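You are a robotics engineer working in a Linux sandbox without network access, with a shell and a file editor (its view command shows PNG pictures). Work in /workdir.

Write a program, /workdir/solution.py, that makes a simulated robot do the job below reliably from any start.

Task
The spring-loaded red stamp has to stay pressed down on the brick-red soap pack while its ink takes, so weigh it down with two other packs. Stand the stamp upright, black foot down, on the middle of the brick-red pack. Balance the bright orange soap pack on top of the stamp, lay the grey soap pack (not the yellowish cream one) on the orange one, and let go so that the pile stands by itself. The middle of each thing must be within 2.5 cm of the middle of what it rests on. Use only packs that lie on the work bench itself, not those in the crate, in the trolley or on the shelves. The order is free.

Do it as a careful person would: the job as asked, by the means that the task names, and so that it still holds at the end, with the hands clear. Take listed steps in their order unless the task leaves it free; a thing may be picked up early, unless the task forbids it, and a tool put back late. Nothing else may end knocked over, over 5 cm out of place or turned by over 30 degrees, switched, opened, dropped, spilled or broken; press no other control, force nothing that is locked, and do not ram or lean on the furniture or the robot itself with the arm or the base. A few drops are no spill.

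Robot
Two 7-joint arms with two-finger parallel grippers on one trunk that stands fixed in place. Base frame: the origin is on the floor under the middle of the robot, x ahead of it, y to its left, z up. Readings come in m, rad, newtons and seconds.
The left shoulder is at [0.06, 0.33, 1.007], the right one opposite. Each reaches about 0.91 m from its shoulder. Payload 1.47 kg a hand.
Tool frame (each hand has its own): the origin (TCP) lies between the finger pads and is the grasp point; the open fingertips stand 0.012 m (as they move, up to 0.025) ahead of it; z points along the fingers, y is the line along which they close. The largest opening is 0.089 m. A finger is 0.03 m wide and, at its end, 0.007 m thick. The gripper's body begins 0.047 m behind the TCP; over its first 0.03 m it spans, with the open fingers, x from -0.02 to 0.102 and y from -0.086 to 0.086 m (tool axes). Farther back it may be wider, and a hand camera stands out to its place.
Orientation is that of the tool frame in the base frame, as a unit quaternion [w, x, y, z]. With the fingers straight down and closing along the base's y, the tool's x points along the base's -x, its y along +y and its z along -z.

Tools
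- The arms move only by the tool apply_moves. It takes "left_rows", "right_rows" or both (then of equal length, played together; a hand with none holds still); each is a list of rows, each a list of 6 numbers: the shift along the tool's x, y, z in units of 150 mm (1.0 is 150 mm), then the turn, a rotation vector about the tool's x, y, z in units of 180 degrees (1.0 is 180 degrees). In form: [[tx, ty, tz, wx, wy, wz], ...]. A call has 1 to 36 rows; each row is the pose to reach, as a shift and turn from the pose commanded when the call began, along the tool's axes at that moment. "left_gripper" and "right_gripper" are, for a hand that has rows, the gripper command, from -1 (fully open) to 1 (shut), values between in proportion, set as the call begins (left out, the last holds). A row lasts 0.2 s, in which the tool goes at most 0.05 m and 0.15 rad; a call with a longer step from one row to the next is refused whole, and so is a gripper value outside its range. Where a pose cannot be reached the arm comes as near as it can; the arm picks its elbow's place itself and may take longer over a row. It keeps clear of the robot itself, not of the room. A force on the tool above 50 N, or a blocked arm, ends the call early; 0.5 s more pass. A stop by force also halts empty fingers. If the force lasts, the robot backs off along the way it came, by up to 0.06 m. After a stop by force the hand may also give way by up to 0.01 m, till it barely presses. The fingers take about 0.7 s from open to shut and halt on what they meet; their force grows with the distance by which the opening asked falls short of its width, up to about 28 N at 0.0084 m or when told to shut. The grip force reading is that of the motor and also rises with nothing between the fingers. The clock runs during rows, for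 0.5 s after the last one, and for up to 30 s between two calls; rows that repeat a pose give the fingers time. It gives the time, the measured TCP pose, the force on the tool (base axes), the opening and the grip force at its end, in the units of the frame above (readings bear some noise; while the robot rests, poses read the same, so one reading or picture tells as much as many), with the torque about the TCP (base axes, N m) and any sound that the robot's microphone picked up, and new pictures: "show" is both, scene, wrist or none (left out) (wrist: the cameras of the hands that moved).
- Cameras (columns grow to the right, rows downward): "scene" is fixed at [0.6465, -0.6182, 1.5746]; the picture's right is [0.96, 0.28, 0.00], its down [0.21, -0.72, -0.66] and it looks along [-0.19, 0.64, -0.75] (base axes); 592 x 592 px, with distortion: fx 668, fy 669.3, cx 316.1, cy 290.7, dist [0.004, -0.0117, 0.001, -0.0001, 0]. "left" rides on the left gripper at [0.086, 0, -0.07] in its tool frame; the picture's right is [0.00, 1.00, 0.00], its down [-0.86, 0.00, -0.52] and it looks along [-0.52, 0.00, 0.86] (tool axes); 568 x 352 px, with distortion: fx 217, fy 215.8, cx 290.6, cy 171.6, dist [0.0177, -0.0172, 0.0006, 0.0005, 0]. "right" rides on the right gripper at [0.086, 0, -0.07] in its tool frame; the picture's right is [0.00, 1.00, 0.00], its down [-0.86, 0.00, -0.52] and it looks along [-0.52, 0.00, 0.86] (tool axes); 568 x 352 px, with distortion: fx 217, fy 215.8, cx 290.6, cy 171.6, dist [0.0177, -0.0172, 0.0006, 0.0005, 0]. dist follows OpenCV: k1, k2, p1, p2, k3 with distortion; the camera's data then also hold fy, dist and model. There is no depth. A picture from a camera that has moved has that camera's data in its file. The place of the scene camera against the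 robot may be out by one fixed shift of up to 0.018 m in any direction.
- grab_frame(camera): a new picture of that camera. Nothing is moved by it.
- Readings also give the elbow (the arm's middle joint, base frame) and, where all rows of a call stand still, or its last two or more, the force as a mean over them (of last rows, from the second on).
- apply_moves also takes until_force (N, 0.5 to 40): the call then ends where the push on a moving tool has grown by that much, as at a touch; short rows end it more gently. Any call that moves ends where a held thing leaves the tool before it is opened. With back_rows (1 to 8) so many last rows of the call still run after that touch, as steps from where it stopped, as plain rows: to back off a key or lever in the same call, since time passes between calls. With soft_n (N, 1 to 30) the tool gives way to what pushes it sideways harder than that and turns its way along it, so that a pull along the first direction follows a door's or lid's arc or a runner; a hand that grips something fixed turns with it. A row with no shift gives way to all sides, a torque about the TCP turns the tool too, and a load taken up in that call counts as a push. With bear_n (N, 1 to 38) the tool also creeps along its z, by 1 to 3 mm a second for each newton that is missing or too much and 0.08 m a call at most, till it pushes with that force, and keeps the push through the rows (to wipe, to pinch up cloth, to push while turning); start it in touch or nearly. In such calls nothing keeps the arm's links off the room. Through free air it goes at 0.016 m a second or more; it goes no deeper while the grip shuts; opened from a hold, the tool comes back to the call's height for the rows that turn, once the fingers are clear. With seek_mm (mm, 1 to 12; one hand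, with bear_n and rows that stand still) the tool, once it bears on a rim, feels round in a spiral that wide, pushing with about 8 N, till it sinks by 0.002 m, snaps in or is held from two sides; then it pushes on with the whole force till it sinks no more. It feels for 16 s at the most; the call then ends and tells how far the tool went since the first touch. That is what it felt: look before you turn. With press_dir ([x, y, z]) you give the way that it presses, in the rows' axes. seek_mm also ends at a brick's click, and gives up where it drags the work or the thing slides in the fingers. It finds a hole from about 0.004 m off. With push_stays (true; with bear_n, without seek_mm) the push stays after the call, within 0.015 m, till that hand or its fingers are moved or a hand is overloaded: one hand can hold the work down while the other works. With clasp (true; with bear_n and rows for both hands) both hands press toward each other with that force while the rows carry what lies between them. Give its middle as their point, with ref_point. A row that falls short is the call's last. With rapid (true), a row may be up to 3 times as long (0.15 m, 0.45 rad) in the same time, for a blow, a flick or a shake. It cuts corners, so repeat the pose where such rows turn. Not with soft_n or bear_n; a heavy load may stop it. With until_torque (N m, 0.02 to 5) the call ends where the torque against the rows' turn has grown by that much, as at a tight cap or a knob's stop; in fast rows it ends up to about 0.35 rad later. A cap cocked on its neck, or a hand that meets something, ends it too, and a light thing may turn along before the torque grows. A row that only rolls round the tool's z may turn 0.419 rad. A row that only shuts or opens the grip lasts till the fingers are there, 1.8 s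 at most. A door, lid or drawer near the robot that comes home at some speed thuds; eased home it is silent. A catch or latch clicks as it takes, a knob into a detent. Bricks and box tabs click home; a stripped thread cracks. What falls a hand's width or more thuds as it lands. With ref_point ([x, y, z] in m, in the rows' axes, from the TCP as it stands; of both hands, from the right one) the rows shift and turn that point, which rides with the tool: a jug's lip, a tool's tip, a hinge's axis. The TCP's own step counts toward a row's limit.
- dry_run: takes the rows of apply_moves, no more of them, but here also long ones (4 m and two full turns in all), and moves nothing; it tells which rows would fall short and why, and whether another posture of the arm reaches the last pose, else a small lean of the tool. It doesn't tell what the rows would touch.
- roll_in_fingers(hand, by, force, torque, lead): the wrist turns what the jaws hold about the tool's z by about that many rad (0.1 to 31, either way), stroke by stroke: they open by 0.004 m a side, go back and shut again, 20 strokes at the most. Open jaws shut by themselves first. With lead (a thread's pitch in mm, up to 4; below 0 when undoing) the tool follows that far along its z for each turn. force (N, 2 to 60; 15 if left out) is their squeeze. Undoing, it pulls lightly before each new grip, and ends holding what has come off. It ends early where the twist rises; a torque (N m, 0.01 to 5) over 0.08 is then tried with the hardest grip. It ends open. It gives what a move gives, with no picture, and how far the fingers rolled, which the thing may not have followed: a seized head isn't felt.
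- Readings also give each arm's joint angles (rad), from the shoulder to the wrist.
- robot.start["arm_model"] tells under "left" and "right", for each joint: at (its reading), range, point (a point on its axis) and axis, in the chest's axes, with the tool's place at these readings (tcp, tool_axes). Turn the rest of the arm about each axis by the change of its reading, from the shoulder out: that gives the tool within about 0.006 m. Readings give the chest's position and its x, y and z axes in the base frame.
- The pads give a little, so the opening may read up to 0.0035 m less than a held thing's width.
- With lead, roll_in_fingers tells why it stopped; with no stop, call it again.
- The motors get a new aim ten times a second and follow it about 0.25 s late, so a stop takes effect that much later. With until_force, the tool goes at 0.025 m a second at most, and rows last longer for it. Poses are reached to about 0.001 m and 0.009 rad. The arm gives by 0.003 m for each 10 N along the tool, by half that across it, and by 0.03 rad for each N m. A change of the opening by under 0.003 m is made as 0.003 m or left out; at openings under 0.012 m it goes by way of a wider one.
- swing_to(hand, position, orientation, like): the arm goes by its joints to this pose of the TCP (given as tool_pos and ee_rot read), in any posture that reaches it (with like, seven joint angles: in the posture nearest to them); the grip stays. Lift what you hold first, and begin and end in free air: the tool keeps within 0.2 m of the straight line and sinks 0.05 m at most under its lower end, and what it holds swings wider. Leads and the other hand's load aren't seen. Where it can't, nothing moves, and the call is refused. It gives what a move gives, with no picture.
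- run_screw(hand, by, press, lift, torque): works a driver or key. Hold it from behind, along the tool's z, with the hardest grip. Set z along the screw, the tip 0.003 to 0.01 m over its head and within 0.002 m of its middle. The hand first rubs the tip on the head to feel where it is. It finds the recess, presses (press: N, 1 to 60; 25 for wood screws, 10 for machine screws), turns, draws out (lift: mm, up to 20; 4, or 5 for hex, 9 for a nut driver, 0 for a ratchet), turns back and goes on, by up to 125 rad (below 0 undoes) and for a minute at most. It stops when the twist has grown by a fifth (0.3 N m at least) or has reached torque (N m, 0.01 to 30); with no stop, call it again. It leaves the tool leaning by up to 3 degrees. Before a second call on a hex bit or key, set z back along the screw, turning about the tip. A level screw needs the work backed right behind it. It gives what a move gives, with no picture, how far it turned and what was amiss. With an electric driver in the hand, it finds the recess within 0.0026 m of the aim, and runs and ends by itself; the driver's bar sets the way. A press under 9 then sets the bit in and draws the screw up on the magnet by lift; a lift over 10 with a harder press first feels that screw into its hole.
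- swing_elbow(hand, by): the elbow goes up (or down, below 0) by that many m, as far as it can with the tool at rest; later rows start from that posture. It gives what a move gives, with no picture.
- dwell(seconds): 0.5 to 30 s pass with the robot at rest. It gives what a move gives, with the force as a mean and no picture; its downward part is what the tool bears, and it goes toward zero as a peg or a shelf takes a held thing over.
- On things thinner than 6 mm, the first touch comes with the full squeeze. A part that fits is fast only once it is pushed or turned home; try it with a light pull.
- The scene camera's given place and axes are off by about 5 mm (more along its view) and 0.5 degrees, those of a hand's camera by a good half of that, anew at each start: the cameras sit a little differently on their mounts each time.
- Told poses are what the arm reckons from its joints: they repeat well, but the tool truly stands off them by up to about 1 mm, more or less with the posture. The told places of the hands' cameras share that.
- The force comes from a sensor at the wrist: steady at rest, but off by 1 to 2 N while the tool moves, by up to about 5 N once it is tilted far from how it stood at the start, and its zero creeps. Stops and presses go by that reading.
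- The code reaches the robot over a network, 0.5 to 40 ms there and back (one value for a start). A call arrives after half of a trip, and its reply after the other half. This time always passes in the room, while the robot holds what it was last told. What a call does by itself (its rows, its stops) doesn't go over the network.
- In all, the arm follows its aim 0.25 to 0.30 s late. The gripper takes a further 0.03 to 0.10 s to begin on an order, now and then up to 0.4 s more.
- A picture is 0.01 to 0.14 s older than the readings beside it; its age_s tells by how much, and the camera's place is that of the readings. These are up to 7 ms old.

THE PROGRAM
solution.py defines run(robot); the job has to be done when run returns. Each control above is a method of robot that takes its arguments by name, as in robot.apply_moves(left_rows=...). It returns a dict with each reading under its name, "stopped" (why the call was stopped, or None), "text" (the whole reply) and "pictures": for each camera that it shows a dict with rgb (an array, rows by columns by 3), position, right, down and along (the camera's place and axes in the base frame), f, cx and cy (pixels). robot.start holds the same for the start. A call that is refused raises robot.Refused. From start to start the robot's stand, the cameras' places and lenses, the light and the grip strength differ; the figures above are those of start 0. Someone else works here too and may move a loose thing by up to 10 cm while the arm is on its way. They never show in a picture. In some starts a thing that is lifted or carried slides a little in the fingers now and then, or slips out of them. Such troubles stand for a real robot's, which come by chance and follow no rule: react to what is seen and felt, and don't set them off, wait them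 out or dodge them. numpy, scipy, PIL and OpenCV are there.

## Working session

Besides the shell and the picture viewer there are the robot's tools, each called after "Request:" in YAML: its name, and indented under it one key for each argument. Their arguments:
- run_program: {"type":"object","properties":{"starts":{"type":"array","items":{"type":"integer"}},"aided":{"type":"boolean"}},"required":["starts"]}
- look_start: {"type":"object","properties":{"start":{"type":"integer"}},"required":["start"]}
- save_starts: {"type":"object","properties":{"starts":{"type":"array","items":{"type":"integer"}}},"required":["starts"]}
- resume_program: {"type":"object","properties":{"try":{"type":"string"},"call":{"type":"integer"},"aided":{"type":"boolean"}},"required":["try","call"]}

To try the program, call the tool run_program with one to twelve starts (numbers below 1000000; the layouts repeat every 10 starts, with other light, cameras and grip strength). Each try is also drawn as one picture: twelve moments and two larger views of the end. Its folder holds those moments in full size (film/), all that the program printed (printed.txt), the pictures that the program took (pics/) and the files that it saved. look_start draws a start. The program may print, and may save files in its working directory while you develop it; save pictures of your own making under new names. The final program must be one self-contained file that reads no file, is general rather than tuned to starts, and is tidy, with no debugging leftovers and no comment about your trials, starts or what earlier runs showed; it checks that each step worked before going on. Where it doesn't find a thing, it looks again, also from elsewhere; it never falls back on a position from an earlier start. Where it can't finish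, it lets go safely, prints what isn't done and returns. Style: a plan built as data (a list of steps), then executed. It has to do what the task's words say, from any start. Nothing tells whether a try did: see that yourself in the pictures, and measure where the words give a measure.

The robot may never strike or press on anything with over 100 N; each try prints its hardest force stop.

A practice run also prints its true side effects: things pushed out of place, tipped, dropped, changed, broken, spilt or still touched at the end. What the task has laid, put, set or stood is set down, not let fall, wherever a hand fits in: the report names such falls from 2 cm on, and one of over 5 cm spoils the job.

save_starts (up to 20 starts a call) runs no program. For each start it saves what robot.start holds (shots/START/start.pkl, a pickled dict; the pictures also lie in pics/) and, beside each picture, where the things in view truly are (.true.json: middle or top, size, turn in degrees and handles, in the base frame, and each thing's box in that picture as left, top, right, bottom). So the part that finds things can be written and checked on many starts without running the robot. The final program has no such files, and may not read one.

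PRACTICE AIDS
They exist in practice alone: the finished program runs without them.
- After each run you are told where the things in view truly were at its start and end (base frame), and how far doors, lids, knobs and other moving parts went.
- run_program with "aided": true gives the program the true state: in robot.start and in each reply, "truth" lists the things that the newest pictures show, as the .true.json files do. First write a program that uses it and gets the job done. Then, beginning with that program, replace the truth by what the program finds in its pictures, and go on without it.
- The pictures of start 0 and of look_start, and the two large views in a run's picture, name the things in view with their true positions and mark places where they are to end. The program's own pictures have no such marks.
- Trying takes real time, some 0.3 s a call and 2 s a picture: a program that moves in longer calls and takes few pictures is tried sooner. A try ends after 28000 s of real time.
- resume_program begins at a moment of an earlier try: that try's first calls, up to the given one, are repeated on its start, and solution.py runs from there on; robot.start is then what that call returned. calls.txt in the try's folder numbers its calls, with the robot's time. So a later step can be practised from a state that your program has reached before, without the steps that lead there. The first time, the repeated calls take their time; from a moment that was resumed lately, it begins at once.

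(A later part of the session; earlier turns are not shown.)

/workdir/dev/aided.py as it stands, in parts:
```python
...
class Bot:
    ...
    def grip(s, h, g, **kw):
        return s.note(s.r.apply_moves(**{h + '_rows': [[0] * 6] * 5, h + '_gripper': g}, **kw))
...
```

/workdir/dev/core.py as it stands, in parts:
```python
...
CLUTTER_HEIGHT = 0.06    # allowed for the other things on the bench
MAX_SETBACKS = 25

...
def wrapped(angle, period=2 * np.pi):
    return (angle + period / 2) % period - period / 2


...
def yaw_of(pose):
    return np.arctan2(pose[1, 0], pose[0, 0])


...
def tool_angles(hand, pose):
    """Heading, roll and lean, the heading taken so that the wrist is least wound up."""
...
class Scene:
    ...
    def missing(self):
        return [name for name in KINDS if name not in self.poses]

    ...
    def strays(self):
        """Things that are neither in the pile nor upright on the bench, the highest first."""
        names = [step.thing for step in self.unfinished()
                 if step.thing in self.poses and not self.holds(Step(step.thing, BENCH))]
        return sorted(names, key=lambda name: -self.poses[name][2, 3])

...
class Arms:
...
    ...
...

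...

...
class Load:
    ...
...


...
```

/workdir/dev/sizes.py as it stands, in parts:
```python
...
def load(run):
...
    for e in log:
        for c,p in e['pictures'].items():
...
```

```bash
    kind = KINDS[name]
    part = kind.parts[0]
    for (rank, axis), sign in itertools.product(enumerate(kind.grip_axes), (1, -1)):
        closing = sign * pose[:3, axis]
        if abs(closing[2]) > 0.8:
            continue
        width = kind.size[axis]
        up = approach(pose_of(np.tile(closing[:, None], 3), np.zeros(3)))
        level = np.c_[np.cross(up, closing), closing, -up]
        half = np.abs(up @ pose[:3, :3]) @ part.size / 2
        for lean, share in itertools.product(np.arange(-0.6, 1.2, 0.12), (0.9, 0.5, 0.0)):
            place = pose[:3, 3] + part.rise * pose[:3, 2] + (1 - share) * half * up
            tool = np.linalg.inv(pose) @ pose_of(level @ turned(1, lean), place)
            yield Grip(tool, width, min(width + 0.02, FULL_OPENING), share * half, 0.5 * rank + 2 * (0.9 - share))


def can_grip(scene, name, grip):
    pose = scene.poses[name]
    tool = pose @ grip.tool
    open_hand = placed(tool, hand_points(grip.opening))
    return (way_out(name, pose, open_hand, approach(tool), 0.003) <= 0
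            and scene.has_room(tool, hand_points(grip.opening, grip.width), name))


def best_goal(scene, hand, name, held_by, points, goals, costs):
    """The easiest goal for a thing held by the tool pose `held_by` (thing's frame), and its cost."""
    tools = goals @ held_by
    costs = costs + strain(hand, tools)
    for k in np.argsort(costs)[:12]:
        if np.isfinite(costs[k]) and scene.has_room(tools[k], points, name):
            return goals[k], costs[k]
    return None, np.inf


def ways_to_do(scene, step, variety):
    """Hand, grip and goal for a step, the easiest first; `variety` shuffles the near ties."""
    pose = scene.poses[step.thing]
    goals, costs = scene.goals(step)
    options = []
    for hand, grip in itertools.product(SIDES, grips(step.thing, pose)):
        cost = grip.cost + strain(hand, pose @ grip.tool) + variety * RNG.random()
        if np.isfinite(cost):
            options.append((cost + np.min(costs + strain(hand, goals @ grip.tool), initial=np.inf), hand, grip))
    for cost, hand, grip in sorted(options, key=lambda option: option[0]):
        if np.isfinite(cost) and can_grip(scene, step.thing, grip):
            points = hand_points(grip.opening, grip.width)
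            goal, _ = best_goal(scene, hand, step.thing, grip.tool, points, goals, costs)
            if goal is not None:
                yield hand, grip, goal


# --------------------------------------------------------------------------------- the arms

class Arms:
    """The robot's controls, in terms of tool poses."""

    def __init__(self, robot):
        self.robot = robot
        self.reading = dict(robot.start)

    def call(self, control, **arguments):
        try:
            reply = getattr(self.robot, control)(**arguments)
        except self.robot.Refused as refusal:
            raise Setback(f"the robot refused a move ({refusal})") from refusal
        self.reading.update(reply)
        return reply

    def pose(self, hand):
        w, x, y, z = self.reading[f"{hand}_ee_rot"]
        return pose_of(Rotation.from_quat([x, y, z, w]).as_matrix(), self.reading[f"{hand}_tool_pos"])

    def opening(self, hand):
        return self.reading[f"{hand}_gripper_width"]

    def upward_force(self, hand):
        return self.call("dwell", seconds=0.5)[f"{hand}_ft_force"][2]

    def picture(self, hand):
        return self.call("grab_frame", camera=hand)["pictures"][hand]

    def rows(self, hand, poses):
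        local = np.linalg.inv(self.pose(hand)) @ poses
        turns = Rotation.from_matrix(local[:, :3, :3]).as_rotvec()
        return {f"{hand}_rows": np.c_[local[:, :3, 3] / 0.15, turns / np.pi].tolist()}

    def can_reach(self, hand, *poses):
        path = [between(hand, start, end) for start, end in zip((self.pose(hand), *poses), poses)]
        rows = self.rows(hand, np.concatenate([leg[::-8][::-1] for leg in path]))
        return "every row is in reach" in self.call("dry_run", **rows)["text"]

    def move(self, hand, target, pace=0.03, **options):
        """Go to the pose; tells why the move was stopped, if it was."""
        for _ in range(5):
            path = between(hand, self.pose(hand), target, pace)
            stopped = self.call("apply_moves", **self.rows(hand, path[:ROWS_PER_CALL]), **options)["stopped"]
            if stopped or len(path) <= ROWS_PER_CALL:
                return stopped
        return "the arm doesn't get there"

    def go(self, hand, target, pace=0.03, **options):
        stopped = self.move(hand, target, pace, **options)
        if stopped:
            raise Setback(stopped)
        distance, angle = difference(self.pose(hand), target)
        if distance > 0.01 or angle > 0.08:
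            raise Setback(f"the {hand} hand fell short of its aim")

    def set_fingers(self, hand, opening):
        command = float(np.clip(1 - 2 * opening / FULL_OPENING, -1, 1))
        self.call("apply_moves", **{f"{hand}_rows": [[0.0] * 6] * 5, f"{hand}_gripper": command})


# ------------------------------------------------------------------------------- the worker

class Load:
    """A thing in a hand; `tool` is the tool pose in the thing's frame as last seen."""

    def __init__(self, hand, name, grip):
        self.hand, self.name, self.grip, self.tool = hand, name, grip, grip.tool
        self.weight = 0.0

    def pose(self, tool):
        return tool @ np.linalg.inv(self.tool)


class Worker:
    def __init__(self, robot):
        self.arms = Arms(robot)
        self.scene = Scene()
        self.cameras = {}
        self.load = None
        self.setbacks = 0

    # Looking

    def view(self, hand):
        view, tool = View(self.arms.picture(hand)), self.arms.pose(hand)
        if hand not in self.cameras:
            ahead = self.scene.bench_points()[WORK_AREA[..., 0] > 0.55]
            self.cameras[hand] = view.mount_error(tool, self.arms.opening(hand)), view.bench_colour(ahead)
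        mount_error, bench_colour = self.cameras[hand]
        view.place += tool[:3, :3] @ mount_error
        view.classify(bench_colour, [(self.arms.pose(each), self.arms.opening(each)) for each in SIDES])
        return view

    def stand_by(self, hand, *busy):
        """Wait beside the pile, and beside the `busy` places, with the camera on the pile."""
        side, (x, y) = SIDES[hand], self.scene.middle()
        aside = max([0.15] + [side * place + 0.29 for place in (y, *[pose[1, 3] for pose in busy])])
        place = [np.clip(x - 0.18, 0.40, 0.50), side * min(aside, 0.62), self.scene.top(BENCH) + 0.26]
        heading = np.arctan2(y - place[1], x - place[0]) + 0.35 * side
        self.travel(hand, pose_of(tool_turn(heading, 0.0, 1.1), place))
        if self.arms.opening(hand) < FULL_OPENING - 0.003:
            self.arms.set_fingers(hand, FULL_OPENING)

    def look_down_on(self, hand, place, height):
        """A view from straight above the place, or from as near to that as the arm reaches."""
        for back in np.arange(0.0, 0.3, 0.03):
            tool = pose_of(tool_turn(0.0, 0.0, CAMERA_TILT + 2 * back), place + [-0.05 - back, 0, height])
            if spare_reach(hand, tool) > 0.02:
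                break
        self.travel(hand, tool)
        return self.view(hand)

    def survey(self):
        """Find everything; look from more places while something is missing or out of order."""
        for hand in sorted(SIDES, key=lambda hand: SIDES[hand] * self.arms.pose(hand)[1, 3]):
            self.stand_by(hand)
        views = [self.view(hand) for hand in SIDES]
        self.scene.update(views)
        for ahead, aside in ((0.0, 0.08), (0.0, 0.35), (0.12, 0.2)):
            if not self.scene.missing() and (len(views) > 2 or not self.scene.strays()):
                return
            for hand, side in SIDES.items():
                place = np.r_[self.scene.middle() + [ahead, side * aside], self.scene.top(BENCH)]
                views.append(self.look_down_on(hand, place, 0.30))
                self.stand_by(hand)
            self.scene.update(views)
        if self.scene.missing():
            raise Setback("can't find " + " and ".join(TITLES[name] for name in self.scene.missing()))

    def relocate(self, name, views):
        """Update where a thing is; tells how far it is from where it was thought to be."""
        pose = track(name, self.scene.poses[name], views)
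        if not is_there(name, pose, views, self.scene.poses):
            raise Setback(f"{TITLES[name]} is no longer where it was")
        distance, angle = difference(pose, self.scene.poses[name])
        self.scene.poses[name] = pose
        return distance + 0.05 * angle

    def check_load(self, views):
        """Make sure that the thing is still held, and see how it sits in the fingers."""
        load, tool = self.load, self.arms.pose(self.load.hand)
        if not self.is_holding():
            raise Setback(f"{TITLES[load.name]} is not in the fingers")
        pose = load.pose(tool)
        for spread in (0.012, 0.003):
            pose = refine(load.name, pose, views, [spread, 0, spread, 0, 10 * spread, 0], tool[:3, :3])
        if not is_there(load.name, pose, views, {}):
            raise Setback(f"can't see how {TITLES[load.name]} sits in the fingers")
        load.tool = np.linalg.inv(pose) @ tool
        self.scene.poses[load.name] = pose

    def is_holding(self):
        return self.load is not None and abs(self.arms.opening(self.load.hand) - self.load.grip.width) < 0.007

    # Moving

    def safe_height(self, hand, target):
        """The lowest TCP height at which the hand and its load clear everything on the way."""
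        points, carried = hand_points(self.arms.opening(hand)), None
        if self.load and self.load.hand == hand:
            carried = self.load.name
            points = np.r_[points, placed(np.linalg.inv(self.load.tool), thing_points(carried))]
        start = self.arms.pose(hand)
        path = np.r_[start[None], between(hand, start, target)]
        points = placed(path, points)
        over_things = self.scene.way_out(points, UP, 0.015, carried) - 0.015
        over_clutter = self.scene.top(BENCH) + CLUTTER_HEIGHT - points[..., 2].min(1)
        return np.max(path[:, 2, 3] + np.maximum(over_things, over_clutter)) + CLEARANCE

    def rise(self, hand, height):
        tool = self.arms.pose(hand)
        if height > tool[2, 3] + 0.004:
            self.arms.go(hand, shifted(tool, (height - tool[2, 3]) * UP), pace=0.02)

    def travel(self, hand, target):
        """Up, across and down to the pose."""
        distance, angle = difference(self.arms.pose(hand), target)
        if distance < 0.015 and angle < 0.05:
            return
        height = self.safe_height(hand, target)
        self.rise(hand, height)
        if height > target[2, 3] + 0.004:
            self.arms.go(hand, shifted(target, (height - target[2, 3]) * UP))
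        self.arms.go(hand, target)

    # Picking up and setting down

    def pick(self, hand, name, grip):
        def tool(height):
            at_grip = self.scene.poses[name] @ grip.tool
            return shifted(at_grip, height * approach(at_grip))

        low = grip.depth + 0.038
        self.travel(hand, tool(0.12))
        self.wait_till_still(hand, name)
        self.arms.set_fingers(hand, grip.opening)
        self.arms.go(hand, tool(low), pace=0.02)
        self.wait_till_still(hand, name)
        self.arms.go(hand, tool(low))
        self.arms.go(hand, tool(0.0), pace=0.005, until_force=5)
        empty = self.arms.upward_force(hand)
        self.load = Load(hand, name, grip)
        self.arms.set_fingers(hand, 0.0)
        self.check_load([self.view(hand)])
        self.arms.go(hand, shifted(self.arms.pose(hand), 0.02 * UP), pace=0.005)
        self.load.weight = empty - self.arms.upward_force(hand)

    def wait_till_still(self, hand, name):
        planned = self.scene.poses[name]
        while self.relocate(name, [self.view(hand)]) > 0.004:
            if difference(self.scene.poses[name], planned)[0] > 0.02:
                raise Setback(f"{TITLES[name]} has moved")
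            self.arms.call("dwell", seconds=0.5)

    def aim(self, step):
        """The tool pose that sets the load down, given how it sits in the fingers."""
        load = self.load
        points = hand_points(load.grip.opening, load.grip.width)
        goal, _ = best_goal(self.scene, load.hand, load.name, load.tool, points, *self.scene.goals(step))
        if goal is None:
            raise Setback(f"no way to set {TITLES[load.name]} down as it is held")
        return goal

    def put(self, step):
        load, hand = self.load, self.load.hand
        self.rise(hand, self.safe_height(hand, self.aim(step) @ load.tool))
        self.check_load([self.view(hand)])
        goal = self.aim(step)
        self.travel(hand, shifted(goal @ load.tool, CLEARANCE * UP))
        for _ in range(4):
            goal = self.line_up(step, goal)
            self.touch_down()
            self.check_load([self.view(each) for each in SIDES])
            off = self.scene.poses[load.name][:2, 3] - goal[:2, 3]
            if step.base == BENCH or np.linalg.norm(off) < 0.005:
                return self.release()
            self.arms.go(hand, shifted(self.arms.pose(hand), 0.025 * UP), pace=0.005)
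        raise Setback(f"can't centre {TITLES[load.name]}")

    def line_up(self, step, goal):
        """Bring the load to just above its goal, following any slide of it or shift of its base."""
        load, hand = self.load, self.load.hand
        for _ in range(6):
            views = [self.view(each) for each in SIDES]
            self.check_load(views)
            if step.base != BENCH:
                known = self.scene.poses[step.base]
                if self.relocate(step.base, views) > 0.008:
                    goal = self.aim(step)
                    self.travel(hand, shifted(goal @ load.tool, CLEARANCE * UP))
                    continue
                self.scene.poses[step.base] = known
            target = shifted(goal @ load.tool, 0.012 * UP)
            distance, angle = difference(self.arms.pose(hand), target)
            if distance < 0.003 and angle < 0.04:
                return goal
            self.rise(hand, target[2, 3])
            self.arms.go(hand, target, pace=0.008)
        return goal

    def touch_down(self):
        """Lower the load until what is under it bears its weight."""
        hand = self.load.hand
        borne = self.arms.upward_force(hand) + max(self.load.weight - 0.3, 0.8)
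        self.arms.move(hand, shifted(self.arms.pose(hand), -0.03 * UP), pace=0.002, until_force=2.0)
        for _ in range(16):
            lacking = borne - self.arms.upward_force(hand)
            if not self.is_holding():
                raise Setback(f"{TITLES[self.load.name]} is not in the fingers")
            if lacking <= 0:
                return
            self.arms.move(hand, shifted(self.arms.pose(hand), -(0.002 if lacking > 0.7 else 0.001) * UP))
        raise Setback(f"felt nothing under {TITLES[self.load.name]}")

    def release(self):
        load, self.load = self.load, None
        self.arms.set_fingers(load.hand, load.grip.opening)
        tool = self.arms.pose(load.hand)
        self.arms.go(load.hand, shifted(tool, 0.06 * approach(tool)), pace=0.008)

    # Steps

    def choose(self, step):
        variety = 0.05 * min(self.setbacks, 10)
        for hand, grip, goal in itertools.islice(ways_to_do(self.scene, step, variety), 10):
            start, end = self.scene.poses[step.thing] @ grip.tool, goal @ grip.tool
            self.stand_by(OTHER[hand], start, end)
            if self.arms.can_reach(hand, shifted(start, 0.12 * UP), start, shifted(end, 0.08 * UP), end):
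                return hand, grip
        raise Setback(f"no way to take {TITLES[step.thing]}")

    def execute(self, step):
        hand, grip = self.choose(step)
        if step.base != BENCH:
            view = self.look_down_on(hand, np.r_[self.scene.poses[step.base][:2, 3], self.scene.top(step.base)], 0.08)
            self.relocate(step.base, [view])
        self.pick(hand, step.thing, grip)
        self.put(step)
        self.survey()
        if not self.scene.holds(step):
            raise Setback(f"{TITLES[step.thing]} didn't stay on {TITLES[step.base]}")

    def let_go(self):
        """Leave both hands empty, setting down whatever is still held."""
        if self.is_holding():
            try:
                self.put(Step(self.load.name, BENCH))
            except Setback:
                if self.is_holding():
                    hand = self.load.hand
                    self.arms.move(hand, shifted(self.arms.pose(hand), -0.25 * UP), pace=0.005, until_force=4)
        if self.load:
            self.release()


def run(robot):
    worker = Worker(robot)
    while worker.setbacks < MAX_SETBACKS:
        try:
            worker.let_go()
            worker.survey()
            for step in build_plan(worker.scene):
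                print(f"Setting {TITLES[step.thing]} on {TITLES[step.base]}.")
                worker.execute(step)
            if not worker.scene.unfinished():
                print("The pile stands.")
                return
            raise Setback("the pile is out of true")
        except Setback as setback:
            print(f"Setback: {setback}.")
            worker.setbacks += 1
    for step in worker.scene.unfinished():
        print(f"Not done: {TITLES[step.thing]} is not on {TITLES[step.base]}.")
E
cat > dev/sizes.py <<'E'
"""fit effective part sizes against the truth, with calibrated cameras"""
import sys, pickle, glob, numpy as np
sys.path.insert(0,'dev')
from core import *
import core
np.set_printoptions(precision=1,suppress=True,linewidth=160)
def toolpose(r,h):
    q=r[h+'_ee_rot']; return pose_of(Rotation.from_quat([*q[1:],q[0]]).as_matrix(),r[h+'_tool_pos'])
def truepose(n,t):
    c=np.array(t['centre']); R=turned(2,np.radians(t['yaw']-(0 if n=='stamp' else 90)))
    return pose_of(R,c-UP*(0.006 if n=='stamp' else 0))
def hands(r): return [(toolpose(r,h),r[h+'_gripper_width']) for h in('left','right')]
def err(a,b,axes=np.eye(3)):
    return np.r_[axes.T@(a[:3,3]-b[:3,3])*1000,np.degrees(axes.T@Rotation.from_matrix(a[:3,:3]@b[:3,:3].T).as_rotvec())]
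def load(run):
    log=pickle.load(open(run+'/log.pkl','rb')); cams={}
    for e in log:
        for c,p in e['pictures'].items():
            if c!='scene' and c not in cams and e['tag'].endswith((':far',':watch')) and e['read'][c+'_gripper_width']>.088:
                v=View(p); cams[c]=(v.mount_error(toolpose(e['read'],c),e['read'][c+'_gripper_width']),v.bench_colour(Scene().bench_points()[WORK_AREA[...,0]>0.55]))
    return log,cams
def mkview(e,c,cams):
    v=View(e['pictures'][c]); v.place+=toolpose(e['read'],c)[:3,:3]@cams[c][0]; v.classify(cams[c][1],hands(e['read'])); return v
if __name__=='__main__':
    data={n:[] for n in KINDS}; M=[]
    for run in sorted(glob.glob('runs/00[345]*')):
        log,cams=load(run); M+=[c[0]*1000 for c in cams.values()]; done=set()
        for e in log:
            n,_,ph=e['tag'].partition(':')
            if ph not in('far','near','watch') or e['tag'] in done: continue
            done.add(e['tag'])
            for c in e['pictures']:
                if c=='scene' or c not in cams: continue
                v=mkview(e,c,cams); del v.log,v.rgb
                names=[n] if ph!='watch' else [n,'brick'] if n=='stamp' else [n]
                if e['tag']=='stamp:far': names.append('brick')
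                for m in names:
                    if e['truth'][m]['tilt']>1: continue
                    w=View.__new__(View); w.place,w.matrix=v.place,v.matrix; w.sums={p.colour:v.sums[p.colour].astype(np.float32) for p in KINDS[m].parts}
                    data[m].append((ph,w,truepose(m,e['truth'][m])))
    print('mount',np.mean(M,0),np.std(M,0),len(M))
    for n,l in data.items():
        for part in KINDS[n].parts:
            def merit(steps):
                tot=0
                for ph,v,T in l:
                    S=pose_of(np.eye(3)*(1+steps[:,None,:3]/np.array(part.size)),np.outer(part.rise+steps[:,3],UP))
                    tot=tot+v.evidence(part._replace(rise=0),T@S)*v.depth(T[:3,3])**2
                return tot
            s=best_step(merit,[.002]*4)
            print(n,part.colour,len(l),(np.array(part.size)+s[:3])*1000,(part.rise+s[3])*1000)
E
time python3 dev/sizes.py
```

```text
mount [-0.1  0.8  0. ] [2.4 1.6 2.9] 28
brick brick 28 [135.5  74.9  59.6] 0.5026929075753178
orange orange 35 [144.7  73.9  49.8] 0.5586287231054726
grey grey 31 [133.1  70.9  38.4] 5.136667983020035
stamp red 40 [59.6 34.8 34.4] 18.158770174770353
stamp black 40 [59.4  0.  36.8] -26.217496175679866
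real	0m13.809s
user	0m12.593s
sys	0m1.215s
```

```bash
cd /workdir; cat > dev/debug.py <<'E'


# =========================== development wrapper (not part of the final program)
import pickle, sys, time, traceback, builtins
np.set_printoptions(precision=1, suppress=True, linewidth=200)
_NAMES = {'self-inking stamp': 'stamp', 'turmeric soap pack': 'brick', 'sticky herbal soap pack': 'orange', 'dusty rose soap pack': 'grey'}
_f = open('trace.txt', 'w'); _log = []; _truth = {}; _W = []; _n = [0]
def _t(*a):
    builtins.print(f"[{_n[0]} {_W[0].arms.reading['clock'] if _W else 0:.0f}s]", *a, file=_f, flush=True)
def print(*a):
    if str(a[0]).startswith(('Setback', 'Not', 'The')): builtins.print(*a)
    _t('>>>', *a)
def _stack():
    return '/'.join(f.name for f in traceback.extract_stack() if hasattr(Worker, f.name) and f.name not in ('execute', 'view'))
def _err(n, pose):
    if n not in _truth: return ''
    t = _truth[n]; c = np.array(t['centre']); p = pose[:3, 3] + (0.006 * pose[:3, 2] if n == 'stamp' else 0)
    yaw = np.degrees(wrapped(yaw_of(pose) - np.radians(t['yaw'] - (0 if n == 'stamp' else 90)), np.pi))
    return f"{n} d{(p - c) * 1000} yaw {yaw:.0f} tilt {np.degrees(np.arccos(np.clip(pose[2, 2], -1, 1))):.0f}/{t['tilt']}"
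_call = Arms.call
def _call2(self, control, **kw):
    r = _call(self, control, **kw)
    _n[0] += 1
    held = _W[0].load.name if _W[0].load else None
    for t in r.get('truth') or []:
        n = _NAMES.get(t['name'])
        if n:
            if n in _truth and n != held and np.linalg.norm(np.subtract(t['centre'], _truth[n]['centre'])) > 0.004:
                _t('  TRUE', n, _truth[n]['centre'], '->', t['centre'], t['yaw'], t['tilt'])
            _truth[n] = t
    if r.get('stopped') and not 'touch_down' in _stack(): _t('  stopped', _stack(), r['stopped'])
    if control == 'dry_run' and 'every row' not in r['text']: _t('  dry', r['text'][:200])
    if 'sound' in r.get('text', ''): _t('  SOUND', [l for l in r['text'].split('\n') if 'sound' in l])
    if control == 'grab_frame':
        _log.append(dict(n=_n[0], tag=_stack(), held=held, pictures=r['pictures'], truth=dict(_truth), poses=dict(_W[0].scene.poses),
                         read={k: v for k, v in self.reading.items() if k not in ('pictures', 'truth', 'text')}))
    return r
Arms.call = _call2
def _after(cls, name, report):
    f = getattr(cls, name)
    def g(self, *a, **k):
        t = time.process_time(); r = f(self, *a, **k); report(self, r, time.process_time() - t, *a); return r
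    setattr(cls, name, g)
_after(Scene, 'update', lambda s, r, t, v: _t(f'survey {len(v)} {t:.1f}s bench {s.bench}', ' | '.join(_err(n, p) or f'{n} {p[:3,3]*1000} {p[2,2]:.2f}' for n, p in s.poses.items()), 'MISSING' * bool(s.missing()), s.missing() or '', 'strays', s.strays()))
_after(Worker, 'relocate', lambda s, r, t, n, v: _t(f' reloc {_stack()} {r*1000:.1f}', _err(n, s.scene.poses[n])))
def _slide(s):
    d = np.linalg.inv(s.load.grip.tool) @ s.load.tool; d = np.linalg.inv(d)
    g = s.load.grip.tool; m = (np.linalg.inv(s.load.tool) - np.linalg.inv(g))[:3, 3] * 1000
    return f"slide {m} {np.degrees(Rotation.from_matrix(d[:3,:3]).as_rotvec()[1]):.0f}"
_after(Worker, 'check_load', lambda s, r, t, v: _t(f' load {_stack()} {len(v)} {t:.1f}s', _slide(s), _err(s.load.name, s.scene.poses[s.load.name]), 'w', s.arms.opening(s.load.hand)))
_after(Worker, 'choose', lambda s, r, t, step: _t(f'choose {t:.1f}s', step, r and (r[0], np.degrees(tool_angles(r[0], s.scene.poses[step.thing] @ r[1].tool)), r[1][1:])))
_after(Worker, 'touch_down', lambda s, r, t: _t(' touched', s.load.weight, s.arms.reading[s.load.hand + '_ft_force'], np.degrees(tool_angles(s.load.hand, s.arms.pose(s.load.hand)))))
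_after(Worker, '__init__', lambda s, r, t, robot: _W.append(s))
_run = run
def run(robot):
    try:
        _run(robot)
    finally:
        _t('END', {n: (t['centre'], t['tilt']) for n, t in _truth.items()})
        pickle.dump(dict(log=_log, cams=_W[0].cameras), open('log.pkl', 'wb'))
E
cat > dev/build.sh <<'E'
cd /workdir; cat dev/core.py dev/debug.py "$@" > solution.py; python3 -c "import ast;ast.parse(open('solution.py').read())"
E
sed -i 's/^MAX_SETBACKS = 25/MAX_SETBACKS = 6/' dev/core.py; bash dev/build.sh; df -h /workdir | tail -1; du -sh runs
```

```text
/dev/vda        252G  2.4G   79G   3% /
997M	runs
```

Request:
run_program:
  starts: [0]
  aided: true

```text
start 0: the program ran to its end; ended at 503 s after 350 calls; force stops 0; side effects: stamp tipped; dusty herb is still touched; picture: runs/007_start0/film.png
truly, at the start (base frame, m): self-inking stamp middle [0.6, 0.07, 0.894], turned 90.0 degrees; turmeric soap pack middle [0.62, -0.1, 0.878], turned 90.0 degrees; sticky herbal soap pack middle [0.62, -0.3, 0.878], turned 90.0 degrees; dusty rose soap pack middle [0.64, 0.2, 0.879], turned 90.0 degrees; stamp's sprung foot middle [0.6, 0.07, 0.869], slid to -0.0 (shut 0.0, open 0.012)
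truly, at the end (base frame, m): self-inking stamp middle [0.607, 0.056, 0.883], turned -167.0 degrees; turmeric soap pack middle [0.621, -0.095, 0.878], turned 91.0 degrees; sticky herbal soap pack middle [0.66, -0.162, 0.991], turned 92.0 degrees; dusty rose soap pack middle [0.64, 0.2, 0.879], turned 90.0 degrees; stamp's sprung foot middle [0.613, 0.032, 0.888], slid to -0.0 (shut 0.0, open 0.012); dusty aqua soap pack middle [0.87, -0.05, 0.878], turned 90.0 degrees; shelf care card middle [0.82, -0.37, 0.85], turned -90.0 degrees; dusty lemon soap pack middle [0.89, 0.08, 0.878], turned 90.0 degrees
truly, parts that move: stamp's sprung foot slides from 0 (shut) to 12 (open) mm: -0 at the start, -0 to 12.5 on the way, -0 at the end; label printer lid turns from 0 (shut) to 105 (open) degrees: -0 at the start, -0 to -0 on the way, -0 at the end; top pedestal drawer slides from 0 (shut) to 455 (open) mm: 0 at the start, 0 to 0 on the way, 0 at the end; scan key slides from 0 (shut) to 2 (open) mm: -0 at the start, -0 to -0 on the way, -0 at the end
Setback: the right hand fell short of its aim.
Setback: the stamp is no longer where it was.
Setback: the stamp is no longer where it was.
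Setback: the stamp is no longer where it was.
Setback: the stamp didn't stay on the bench.
Setback: the stamp is no longer where it was.
Not done: the stamp is not on the brick-red pack.
Not done: the orange pack is not on the stamp.
Not done: the grey pack is not on the orange pack.
```

```bash
cd /workdir; cat runs/007_start0/trace.txt | cut -c1-260
```

```text
[6 14s] survey 2 3.3s bench 0.8530211173452534 brick d[1.8 1.7 3.3] yaw 1 tilt 0/0 | orange d[1.3 1.4 2.6] yaw 1 tilt 0/0 | grey d[2.  1.  4.9] yaw 0 tilt 0/0 | stamp d[0.1 1.5 2.8] yaw -0 tilt 0/0   strays []
[6 14s] >>> Setting the stamp on the brick-red pack.
[8 19s] choose 0.1s Step(thing='stamp', base='brick') ('right', array([90. , -0. , 20.6]), (0.036, 0.055999999999999994, np.float64(0.016199999999999996), 0.0))
[10 22s]  reloc  4.8 brick d[ 1.   0.5 -1.3] yaw 0 tilt 0/0
[12 26s]  reloc pick/wait_till_still 6.2 stamp d[-0.6  0.1 -2.6] yaw 1 tilt 0/0
[14 28s]  reloc pick/wait_till_still 0.2 stamp d[-0.5  0.  -2.6] yaw 1 tilt 0/0
[17 31s]  reloc pick/wait_till_still 1.8 stamp d[-0.4 -0.7 -3.9] yaw 0 tilt 0/0
[22 38s]  load pick 1 0.1s slide [ 0.3 -0.  -0.8] 3 stamp d[-0.2 -0.8 -2.9] yaw -0 tilt 3/0 w 0.036
[26 42s]  load put 1 0.1s slide [ 0.7 -0.  -1.4] 2 stamp d[-0.  -0.5 -2.1] yaw 0 tilt 2/0 w 0.036
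[30 48s]  load put/line_up 2 0.2s slide [ 2.3 -0.  -1.4] 1 stamp d[ 0.5  0.7 -1.9] yaw -1 tilt 1/2 w 0.036
[30 48s]  reloc put/line_up 2.8 brick d[ 2.4 -0.   0.7] yaw 1 tilt 0/0
[33 49s]  load put/line_up 2 0.1s slide [ 2.3 -0.  -1.4] 4 stamp d[-0.2 -0.2 -1.9] yaw -1 tilt 2/1 w 0.036
[33 49s]  reloc put/line_up 1.9 brick d[ 2.  -0.3 -0.6] yaw 1 tilt 0/0
[36 50s]  load put/line_up 2 0.2s slide [ 1.7 -0.  -1. ] 1 stamp d[ 0.4 -0.2 -1.9] yaw 0 tilt 3/3 w 0.036
[36 50s]  reloc put/line_up 1.9 brick d[ 2.1 -0.2 -0.3] yaw 1 tilt 0/0
[39 52s]  load put/line_up 2 0.2s slide [ 2.2 -0.  -1.9] -0 stamp d[ 0.9  0.2 -1.5] yaw -1 tilt 1/1 w 0.036
[39 52s]  reloc put/line_up 1.5 brick d[ 1.7 -0.2 -0.7] yaw 1 tilt 0/0
[42 56s]  touched 1.0 [0.4, -0.5, 0.6] [ 0.4  0.1 19.7]
[44 56s]  load put 2 0.2s slide [ 2.  -0.  -1.3] 2 stamp d[ 0.6  0.5 -1.5] yaw 0 tilt 1/1 w 0.036
[52 68s] survey 2 3.0s bench 0.8530211173452534 brick d[1.5 1.6 2.9] yaw 0 tilt 0/0 | orange d[2.5 2.2 2.5] yaw 1 tilt 0/0 | grey d[0.3 0.5 7.6] yaw 0 tilt 0/0 | stamp d[0.2 1.8 2. ] yaw -1 tilt 0/0   strays []
[52 68s] >>> Setting the orange pack on the stamp.
[53 68s] choose 0.0s Step(thing='orange', base='stamp') ('right', array([ 1.1,  0. , 20.6]), (0.076, 0.0888, np.float64(0.0243), 0.0))
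[55 74s]  reloc  5.4 stamp d[0.4 0.8 6.9] yaw -0 tilt 0/0
[58 78s]  reloc pick/wait_till_still 3.9 orange d[ 2.1  0.3 -0.1] yaw 1 tilt 0/0
[61 81s]  reloc pick/wait_till_still 1.1 orange d[ 1.6  0.4 -1.1] yaw 1 tilt 0/0
[66 88s]  load pick 1 0.1s slide [-1.3  0.  -0.7] -2 orange d[ 0.5  0.4 -0.7] yaw 0 tilt 1/0 w 0.076
[70 93s]  load put 1 0.1s slide [-1.2  0.   0.2] -1 orange d[ 1.3 -0.2 -0.9] yaw 0 tilt 1/0 w 0.076
[73 95s]  load put/line_up 2 0.1s slide [-1.2  0.  -0.7] -1 orange d[ 0.7  0.4 -1.1] yaw 1 tilt 0/1 w 0.076
[73 95s]  reloc put/line_up 35.1 stamp d[ 12.8 -18.3 -15.5] yaw 4 tilt 0/0
[76 96s]  load put/line_up 2 0.1s slide [-1.   0.  -1.3] -1 orange d[ 0.6  0.  -0.3] yaw 0 tilt 0/1 w 0.076
[76 96s]  reloc put/line_up 22.7 stamp d[ 22.3 -32.1 -27.8] yaw 1 tilt 0/0
[79 98s]  load put/line_up 2 0.1s slide [-1.4  0.  -0.6] -1 orange d[ 0.2  0.2 -0.8] yaw 1 tilt 0/1 w 0.076
[79 98s]  reloc put/line_up 11.3 stamp d[ 26.4 -39.  -34.1] yaw 3 tilt 0/0
[81 98s]  load put/line_up 2 0.1s slide [-1.5  0.  -0.4] -1 orange d[ 0.3  0.2 -1. ] yaw 1 tilt 0/1 w 0.076
[81 98s]  reloc put/line_up 0.7 stamp d[ 26.7 -39.5 -34.4] yaw 3 tilt 0/0
[82 100s]   TRUE stamp [0.621, -0.1, 0.95] -> [0.621, -0.1, 0.938] 1.0 1
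[84 100s]  load put/line_up 2 0.1s slide [-0.9  0.   0.3] -2 orange d[ 1.4 -0.3 -1.2] yaw 1 tilt 1/1 w 0.076
[84 100s]  reloc put/line_up 37.4 stamp d[ 37.8 -56.4 -52.8] yaw 1 tilt 0/1
[85 101s]   TRUE stamp [0.621, -0.1, 0.938] -> [0.622, -0.108, 0.94] 1.0 14
[87 101s]  load put/line_up 2 0.1s slide [-0.4  0.  -1.5] -3 orange d[ 0.5 -0.4 -1.3] yaw 0 tilt 1/1 w 0.076
[87 101s]  reloc put/line_up 22.4 stamp d[ 45.9 -68.4 -57.9] yaw 3 tilt 0/13
[88 102s]   TRUE stamp [0.622, -0.107, 0.94] -> [0.624, -0.095, 0.924] -3.0 90
[88 102s]   TRUE brick [0.62, -0.1, 0.878] -> [0.621, -0.095, 0.878] 91.0 0
[88 102s] >>> Setback: the right hand fell short of its aim.
[90 103s]  load let_go/put 1 0.1s slide [-0.7  0.  -1.6] -3 orange d[ 0.2  0.4 -1.2] yaw -0 tilt 2/1 w 0.076
[94 108s]  load let_go/put/line_up 2 0.1s slide [-0.9  0.  -1.4] -3 orange d[ 1.1  0.5 -1.1] yaw -0 tilt 0/1 w 0.076
[97 109s]  load let_go/put/line_up 2 0.1s slide [-0.8  0.  -1.2] -3 orange d[ 0.7  0.5 -1.4] yaw -0 tilt 0/1 w 0.076
[104 117s]  touched 5.0 [2.6, 0.1, 2.9] [ 0.2 -0.  23.4]
[106 117s]  load let_go/put 2 0.1s slide [-0.8  0.  -1.3] -3 orange d[ 0.8  0.3 -1.3] yaw 0 tilt 0/1 w 0.076
[112 127s] survey 2 2.4s bench 0.8530211173452534 brick d[2.1 1.1 2. ] yaw 1 tilt 0/0 | orange d[1.6 0.7 3.6] yaw 0 tilt 0/0 | grey d[1.9 0.6 6.3] yaw -0 tilt 0/0 MISSING ['stamp'] strays []
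[118 141s] survey 4 4.1s bench 0.8530211173452534 brick d[1.7 1.  2.3] yaw -0 tilt 0/0 | orange d[2.1 1.1 1.4] yaw 1 tilt 0/0 | grey d[1.5 0.5 4.5] yaw 0 tilt 0/0 MISSING ['stamp'] strays []
[124 157s] survey 6 7.2s bench 0.8530211173452534 brick d[1.8 0.9 1.5] yaw 0 tilt 0/0 | orange d[2.1 1.  1.1] yaw 1 tilt 0/0 | grey d[1.5 0.9 4.4] yaw 0 tilt 0/0 | stamp d[ 0.8 -0.6  0.9] yaw 1 tilt 90/90   strays ['stamp']
[124 157s] >>> Setting the stamp on the bench.
[125 157s] choose 0.1s Step(thing='stamp', base='bench') ('right', array([88.1, -0. , 61.9]), (0.064, 0.084, np.float64(0.0), 2.3))
[127 167s] >>> Setback: the stamp is no longer where it was.
[130 170s] survey 2 2.4s bench 0.8530211173452534 brick d[1.6 0.6 1.6] yaw 1 tilt 0/0 | orange d[1.9 0.3 3.8] yaw -0 tilt 0/0 | grey d[0.2 0.5 6.5] yaw -0 tilt 0/0 | stamp d[-0.9  0.1  2.1] yaw -3 tilt 90/90   strays ['stamp']
[136 184s] survey 4 5.1s bench 0.8530211173452534 brick d[1.4 0.8 1.8] yaw 0 tilt 0/0 | orange d[2.7 0.8 1. ] yaw 1 tilt 0/0 | grey d[1.7 0.  3.4] yaw 0 tilt 0/0 MISSING ['stamp'] strays []
[142 200s] survey 6 6.3s bench 0.8530211173452534 brick d[1.7 0.8 1.2] yaw 0 tilt 0/0 | orange d[2.9 0.8 0.3] yaw 1 tilt 0/0 | grey d[1.8 0.7 2.9] yaw 0 tilt 0/0 | stamp d[ 1.  -0.7  0.4] yaw 0 tilt 90/90   strays ['stamp']
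[142 200s] >>> Setting the stamp on the bench.
[143 200s] choose 0.1s Step(thing='stamp', base='bench') ('right', array([87.5,  0. , 61.9]), (0.064, 0.084, np.float64(0.0), 2.3))
[145 209s] >>> Setback: the stamp is no longer where it was.
[148 212s] survey 2 3.1s bench 0.8530211173452534 brick d[2.2 1.6 1.4] yaw 1 tilt 0/0 | orange d[1.1 0.5 3.8] yaw -0 tilt 0/0 | grey d[1.2 0.7 6.1] yaw 0 tilt 0/0 MISSING ['stamp'] strays []
[154 227s] survey 4 5.5s bench 0.8530211173452534 brick d[2.  0.8 2.8] yaw 0 tilt 0/0 | orange d[2.6 0.7 1.1] yaw 1 tilt 0/0 | grey d[1.8 0.3 4.2] yaw 0 tilt 0/0 MISSING ['stamp'] strays []
[160 243s] survey 6 6.6s bench 0.8530211173452534 brick d[1.7 1.  1.3] yaw 0 tilt 0/0 | orange d[2.7 0.6 0.6] yaw 1 tilt 0/0 | grey d[1.7 0.6 4.1] yaw 0 tilt 0/0 | stamp d[ 0.7 -0.7  0.3] yaw 1 tilt 90/90   strays ['stamp']
[160 243s] >>> Setting the stamp on the bench.
[161 243s] choose 0.1s Step(thing='stamp', base='bench') ('right', array([87.7, -0. , 61.9]), (0.064, 0.084, np.float64(0.0), 2.3))
[163 253s] >>> Setback: the stamp is no longer where it was.
[166 256s] survey 2 3.0s bench 0.8530211173452534 brick d[1.7 0.4 1.9] yaw 1 tilt 0/0 | orange d[1.9 0.1 3.7] yaw -0 tilt 0/0 | grey d[1.1 0.5 5.8] yaw 0 tilt 0/0 MISSING ['stamp'] strays []
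[172 270s] survey 4 5.9s bench 0.8530211173452534 brick d[1.8 0.7 2.6] yaw -0 tilt 0/0 | orange d[2.5 0.8 1.2] yaw 1 tilt 0/0 | grey d[2.  0.2 4.8] yaw 0 tilt 0/0 | stamp d[  0.8 -11.5  -8.7] yaw 2 tilt 0/90   strays ['stamp']
[172 270s] >>> Setting the stamp on the bench.
[173 270s] choose 0.3s Step(thing='stamp', base='bench') ('right', array([88.7, -0. ,  6.9]), (0.064, 0.084, np.float64(0.009), 1.3))
[175 280s]  reloc pick/wait_till_still 4.7 stamp d[ -0.9 -10.9 -12.2] yaw 1 tilt 0/90
[177 282s]  reloc pick/wait_till_still 3.8 stamp d[ -0.9 -12.6 -13.4] yaw -1 tilt 0/90
[180 285s]  reloc pick/wait_till_still 1.5 stamp d[ -1.3 -11.4 -14.2] yaw -1 tilt 0/90
[185 292s]  load pick 1 0.1s slide [ 1.6 -0.  -2.3] 11 stamp d[ -0.4 -11.3 -11.9] yaw -1 tilt 11/90 w 0.0643
[189 296s]  load put 1 0.1s slide [ 1.4 -0.  -2.2] 12 stamp d[ -1.4 -11.  -11.3] yaw -0 tilt 12/90 w 0.0643
[193 299s]  load put/line_up 2 0.2s slide [-4.  -0.  -4.6] 35 stamp d[  0.1 -21.6  -8.1] yaw -1 tilt 24/78 w 0.0643
[196 301s]  load put/line_up 2 0.1s slide [ 23.7   0.  -18.8] 36 stamp d[0.4 8.9 1.3] yaw -1 tilt 0/55 w 0.0643
[199 302s]  load put/line_up 2 0.2s slide [ 23.1   0.  -18.6] 36 stamp d[-0.5  8.   0.8] yaw -1 tilt 0/55 w 0.0643
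[202 308s]  touched 0.7 [0.6, -0.3, 0.9] [ 90.2   0.1 -28.5]
[204 308s]  load put 2 0.2s slide [ 26.5   0.  -18.1] 41 stamp d[-0.5 10.5 -0.9] yaw -1 tilt 6/55 w 0.0643
[205 310s]   TRUE stamp [0.59, -0.279, 0.888] -> [0.59, -0.312, 0.868] 1.0 90
[211 320s] survey 2 3.0s bench 0.8530211173452534 brick d[1.5 0.5 2.8] yaw 1 tilt 0/0 | orange d[0.9 0.5 3.7] yaw 1 tilt 0/0 | grey d[0.6 0.7 7. ] yaw 0 tilt 0/0 MISSING ['stamp'] strays []
[217 334s] survey 4 5.3s bench 0.8530211173452534 brick d[1.6 0.5 2.7] yaw 0 tilt 0/0 | orange d[3.6 0.7 0.7] yaw 1 tilt 0/0 | grey d[2. 0. 4.] yaw 0 tilt 0/0 | stamp d[2.4 0.3 0.2] yaw 0 tilt 90/90   strays ['stamp']
[217 334s] >>> Setback: the stamp didn't stay on the bench.
[219 334s] survey 2 3.1s bench 0.8530211173452534 brick d[1.9 1.  3.4] yaw 1 tilt 0/0 | orange d[0.8 0.6 3.9] yaw 1 tilt 0/0 | grey d[1.5 0.2 6.2] yaw -0 tilt 0/0 MISSING ['stamp'] strays []
[225 354s] survey 4 5.8s bench 0.8530211173452534 brick d[1.7 1.  3.3] yaw 0 tilt 0/0 | orange d[3.6 0.9 0.7] yaw 1 tilt 0/0 | grey d[ 1.8 -0.1  4.7] yaw 0 tilt 0/0 | stamp d[2.3 0.5 0.7] yaw 1 tilt 90/90   strays ['stamp']
[225 354s] >>> Setting the stamp on the bench.
[226 354s] choose 0.1s Step(thing='stamp', base='bench') ('right', array([-88.3,   0. , -13.8]), (0.064, 0.084, np.float64(0.0), 2.3))
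[229 366s]  reloc pick/wait_till_still 4.9 stamp d[ 0.5 -1.6 -3.2] yaw 1 tilt 90/90
[231 368s]  reloc pick/wait_till_still 0.3 stamp d[ 0.6 -1.5 -3. ] yaw 1 tilt 90/90
[234 371s]  reloc pick/wait_till_still 4.3 stamp d[ 0.3  1.7 -5.7] yaw 1 tilt 90/90
[236 372s]  reloc pick/wait_till_still 0.3 stamp d[ 0.2  1.8 -5.9] yaw 1 tilt 90/90
[241 378s]  load pick 1 0.1s slide [ 1.8 -0.  -2.6] 12 stamp d[-0.2 -1.  -2.5] yaw -0 tilt 78/90 w 0.064
[245 383s]  load put 1 0.1s slide [ 0.4 -0.  -1.5] 12 stamp d[-0.3  1.2 -3.1] yaw -0 tilt 78/90 w 0.064
[250 393s]  load put/line_up 2 0.2s slide [-0.6 -0.  -6.1] 2 stamp d[-0.2 -0.3 -0.4] yaw 0 tilt 9/11 w 0.064
[253 395s]  load put/line_up 2 0.1s slide [-1.7 -0.  -6.3] -5 stamp d[ 0.1 -0.1 -0.5] yaw -0 tilt 7/2 w 0.064
[256 396s]  load put/line_up 2 0.1s slide [-1.4 -0.  -6. ] -7 stamp d[-0.4 -0.1 -0.5] yaw -0 tilt 2/5 w 0.064
[259 401s]  touched 0.6 [0.1, -1.1, 1.2] [90.3 -0.  81.3]
[261 401s]  load put 2 0.1s slide [-1.8 -0.  -6.9] -13 stamp d[ 0.2  0.  -0.8] yaw 0 tilt 7/5 w 0.064
[262 403s]   TRUE stamp [0.59, -0.309, 0.895] -> [0.59, -0.305, 0.894] -180.0 0
[268 411s] survey 2 1.8s bench 0.8530211173452534 brick d[1.2 0.7 2.7] yaw 1 tilt 0/0 | orange d[1.6 0.9 4.7] yaw 1 tilt 0/0 | grey d[1.  0.4 6.6] yaw 0 tilt 0/0 MISSING ['stamp'] strays []
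[274 424s] survey 4 3.7s bench 0.8530211173452534 brick d[1.6 0.5 2.6] yaw -1 tilt 0/0 | orange d[2.6 1.2 1.3] yaw 1 tilt 0/0 | grey d[2.  0.  4.4] yaw 0 tilt 0/0 | stamp d[1.7 1.6 0.8] yaw 0 tilt 0/0   strays []
[274 424s] >>> Setting the stamp on the brick-red pack.
[275 424s] choose 0.0s Step(thing='stamp', base='brick') ('right', array([ 0.4, -0. , 20.6]), (0.036, 0.055999999999999994, np.float64(0.0162), 0.0))
[277 431s]  reloc  3.0 brick d[0.5 0.7 0.7] yaw 1 tilt 0/0
[279 433s]  reloc pick/wait_till_still 4.8 stamp d[ 0.4  0.7 -2.7] yaw 1 tilt 0/0
[281 434s]  reloc pick/wait_till_still 0.4 stamp d[ 0.5  0.7 -2.8] yaw 1 tilt 0/0
[284 438s]  reloc pick/wait_till_still 2.7 stamp d[-0.4  0.5 -4.4] yaw 0 tilt 0/0
[289 444s]  load pick 1 0.1s slide [ 0.6 -0.  -0.9] 3 stamp d[-0.5  0.5 -3.1] yaw -0 tilt 3/0 w 0.036
[293 449s]  load put 1 0.1s slide [ 0.4 -0.  -0.7] 3 stamp d[-0.6  0.3 -2.9] yaw -0 tilt 3/0 w 0.036
[297 452s]  load put/line_up 2 0.2s slide [ 2.2 -0.  -1.9] 3 stamp d[ 0.8  0.4 -2.2] yaw -1 tilt 0/3 w 0.036
[297 452s]  reloc put/line_up 1.9 brick d[1.8 0.3 1. ] yaw 1 tilt 0/0
[300 453s]  load put/line_up 2 0.1s slide [ 2.2 -0.  -1.3] 1 stamp d[ 1.   0.6 -2.5] yaw -0 tilt 1/3 w 0.036
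[300 453s]  reloc put/line_up 3.7 brick d[ 2.5  0.  -1.3] yaw 1 tilt 0/0
[303 458s]  touched 0.7000000000000001 [0.3, -0.6, 1.2] [ 1.4  0.1 17.9]
[305 458s]  load put 2 0.1s slide [ 1.7 -0.  -1.5] 1 stamp d[ 0.1 -0.2 -2.1] yaw -1 tilt 2/3 w 0.036
[312 468s] survey 2 2.4s bench 0.8530211173452534 brick d[2.1 1.3 2.5] yaw 1 tilt 0/0 | orange d[1.9 0.4 3.8] yaw 0 tilt 0/0 | grey d[1.6 0.4 6.3] yaw -0 tilt 0/0 | stamp d[-0.1  0.3  1.5] yaw 1 tilt 0/0   strays []
[312 468s] >>> Setting the orange pack on the stamp.
[313 468s] choose 0.0s Step(thing='orange', base='stamp') ('right', array([ 0. , -0. , 20.6]), (0.076, 0.0888, np.float64(0.0243), 0.0))
[315 474s]  reloc  6.0 stamp d[0.6 0.1 5.6] yaw -1 tilt 0/0
[318 478s]  reloc pick/wait_till_still 4.4 orange d[ 1.8  0.6 -0.3] yaw 0 tilt 0/0
[320 479s]  reloc pick/wait_till_still 1.2 orange d[2.1 0.3 0.5] yaw 1 tilt 0/0
[323 482s]  reloc pick/wait_till_still 2.1 orange d[ 1.5  0.3 -1.4] yaw 1 tilt 0/0
[328 489s]  load pick 1 0.0s slide [-0.3  0.  -0.9] -1 orange d[ 0.6  0.4 -0.8] yaw 0 tilt 1/0 w 0.076
[332 494s]  load put 1 0.0s slide [-0.5  0.  -1.4] -1 orange d[ 0.6  0.1 -0.6] yaw 0 tilt 2/0 w 0.076
[335 497s]  load put/line_up 2 0.1s slide [-0.1  0.  -1.4] -2 orange d[ 0.6  0.5 -0.3] yaw -0 tilt 1/1 w 0.076
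[335 497s]  reloc put/line_up 38.4 stamp d[ 14.1 -20.8 -17.2] yaw 4 tilt 0/0
[338 498s]  load put/line_up 2 0.1s slide [-0.2 -0.  -1. ] -1 orange d[ 0.9  0.3 -0.7] yaw 0 tilt 1/2 w 0.076
[338 498s]  reloc put/line_up 23.3 stamp d[ 23.6 -34.9 -29.8] yaw 2 tilt 0/0
[341 500s]  load put/line_up 2 0.1s slide [-0.2 -0.  -1.1] -1 orange d[ 1.   0.3 -0.5] yaw 0 tilt 0/1 w 0.076
[341 500s]  reloc put/line_up 15.5 stamp d[ 29.4 -44.8 -40.2] yaw 2 tilt 0/0
[344 501s]  load put/line_up 2 0.1s slide [-0.3 -0.  -1.3] -1 orange d[ 1.   0.4 -0.7] yaw -0 tilt 0/1 w 0.076
[344 501s]  reloc put/line_up 16.1 stamp d[ 35.1 -55.6 -49.9] yaw 2 tilt 0/0
[345 502s]   TRUE stamp [0.62, -0.093, 0.95] -> [0.62, -0.098, 0.945] -179.0 7
[347 502s]  load put/line_up 2 0.1s slide [-0.2 -0.  -0.2] -1 orange d[ 1.1 -0.5 -0.9] yaw 0 tilt 1/1 w 0.076
[347 502s]  reloc put/line_up 17.3 stamp d[ 40.4 -62.3 -55.4] yaw 1 tilt 0/7
[348 503s]   TRUE stamp [0.62, -0.098, 0.945] -> [0.612, 0.035, 0.878] -167.0 71
[349 503s]   TRUE stamp [0.612, 0.035, 0.878] -> [0.611, 0.039, 0.873] -167.0 79
[350 503s]   TRUE stamp [0.611, 0.039, 0.873] -> [0.607, 0.056, 0.883] -167.0 103
[350 503s]  load put/line_up 2 0.1s slide [-0.7 -0.  -0.8] -1 orange d[ 0.6 -0.4 -0.8] yaw -0 tilt 0/1 w 0.076
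[350 503s] >>> Setback: the stamp is no longer where it was.
[350 503s] >>> Not done: the stamp is not on the brick-red pack.
[350 503s] >>> Not done: the orange pack is not on the stamp.
[350 503s] >>> Not done: the grey pack is not on the orange pack.
[350 503s] END {'stamp': ([0.607, 0.056, 0.883], 103), 'brick': ([0.621, -0.095, 0.878], 0), 'orange': ([0.66, -0.162, 0.991], 1), 'grey': ([0.64, 0.2, 0.879], 0)}
```

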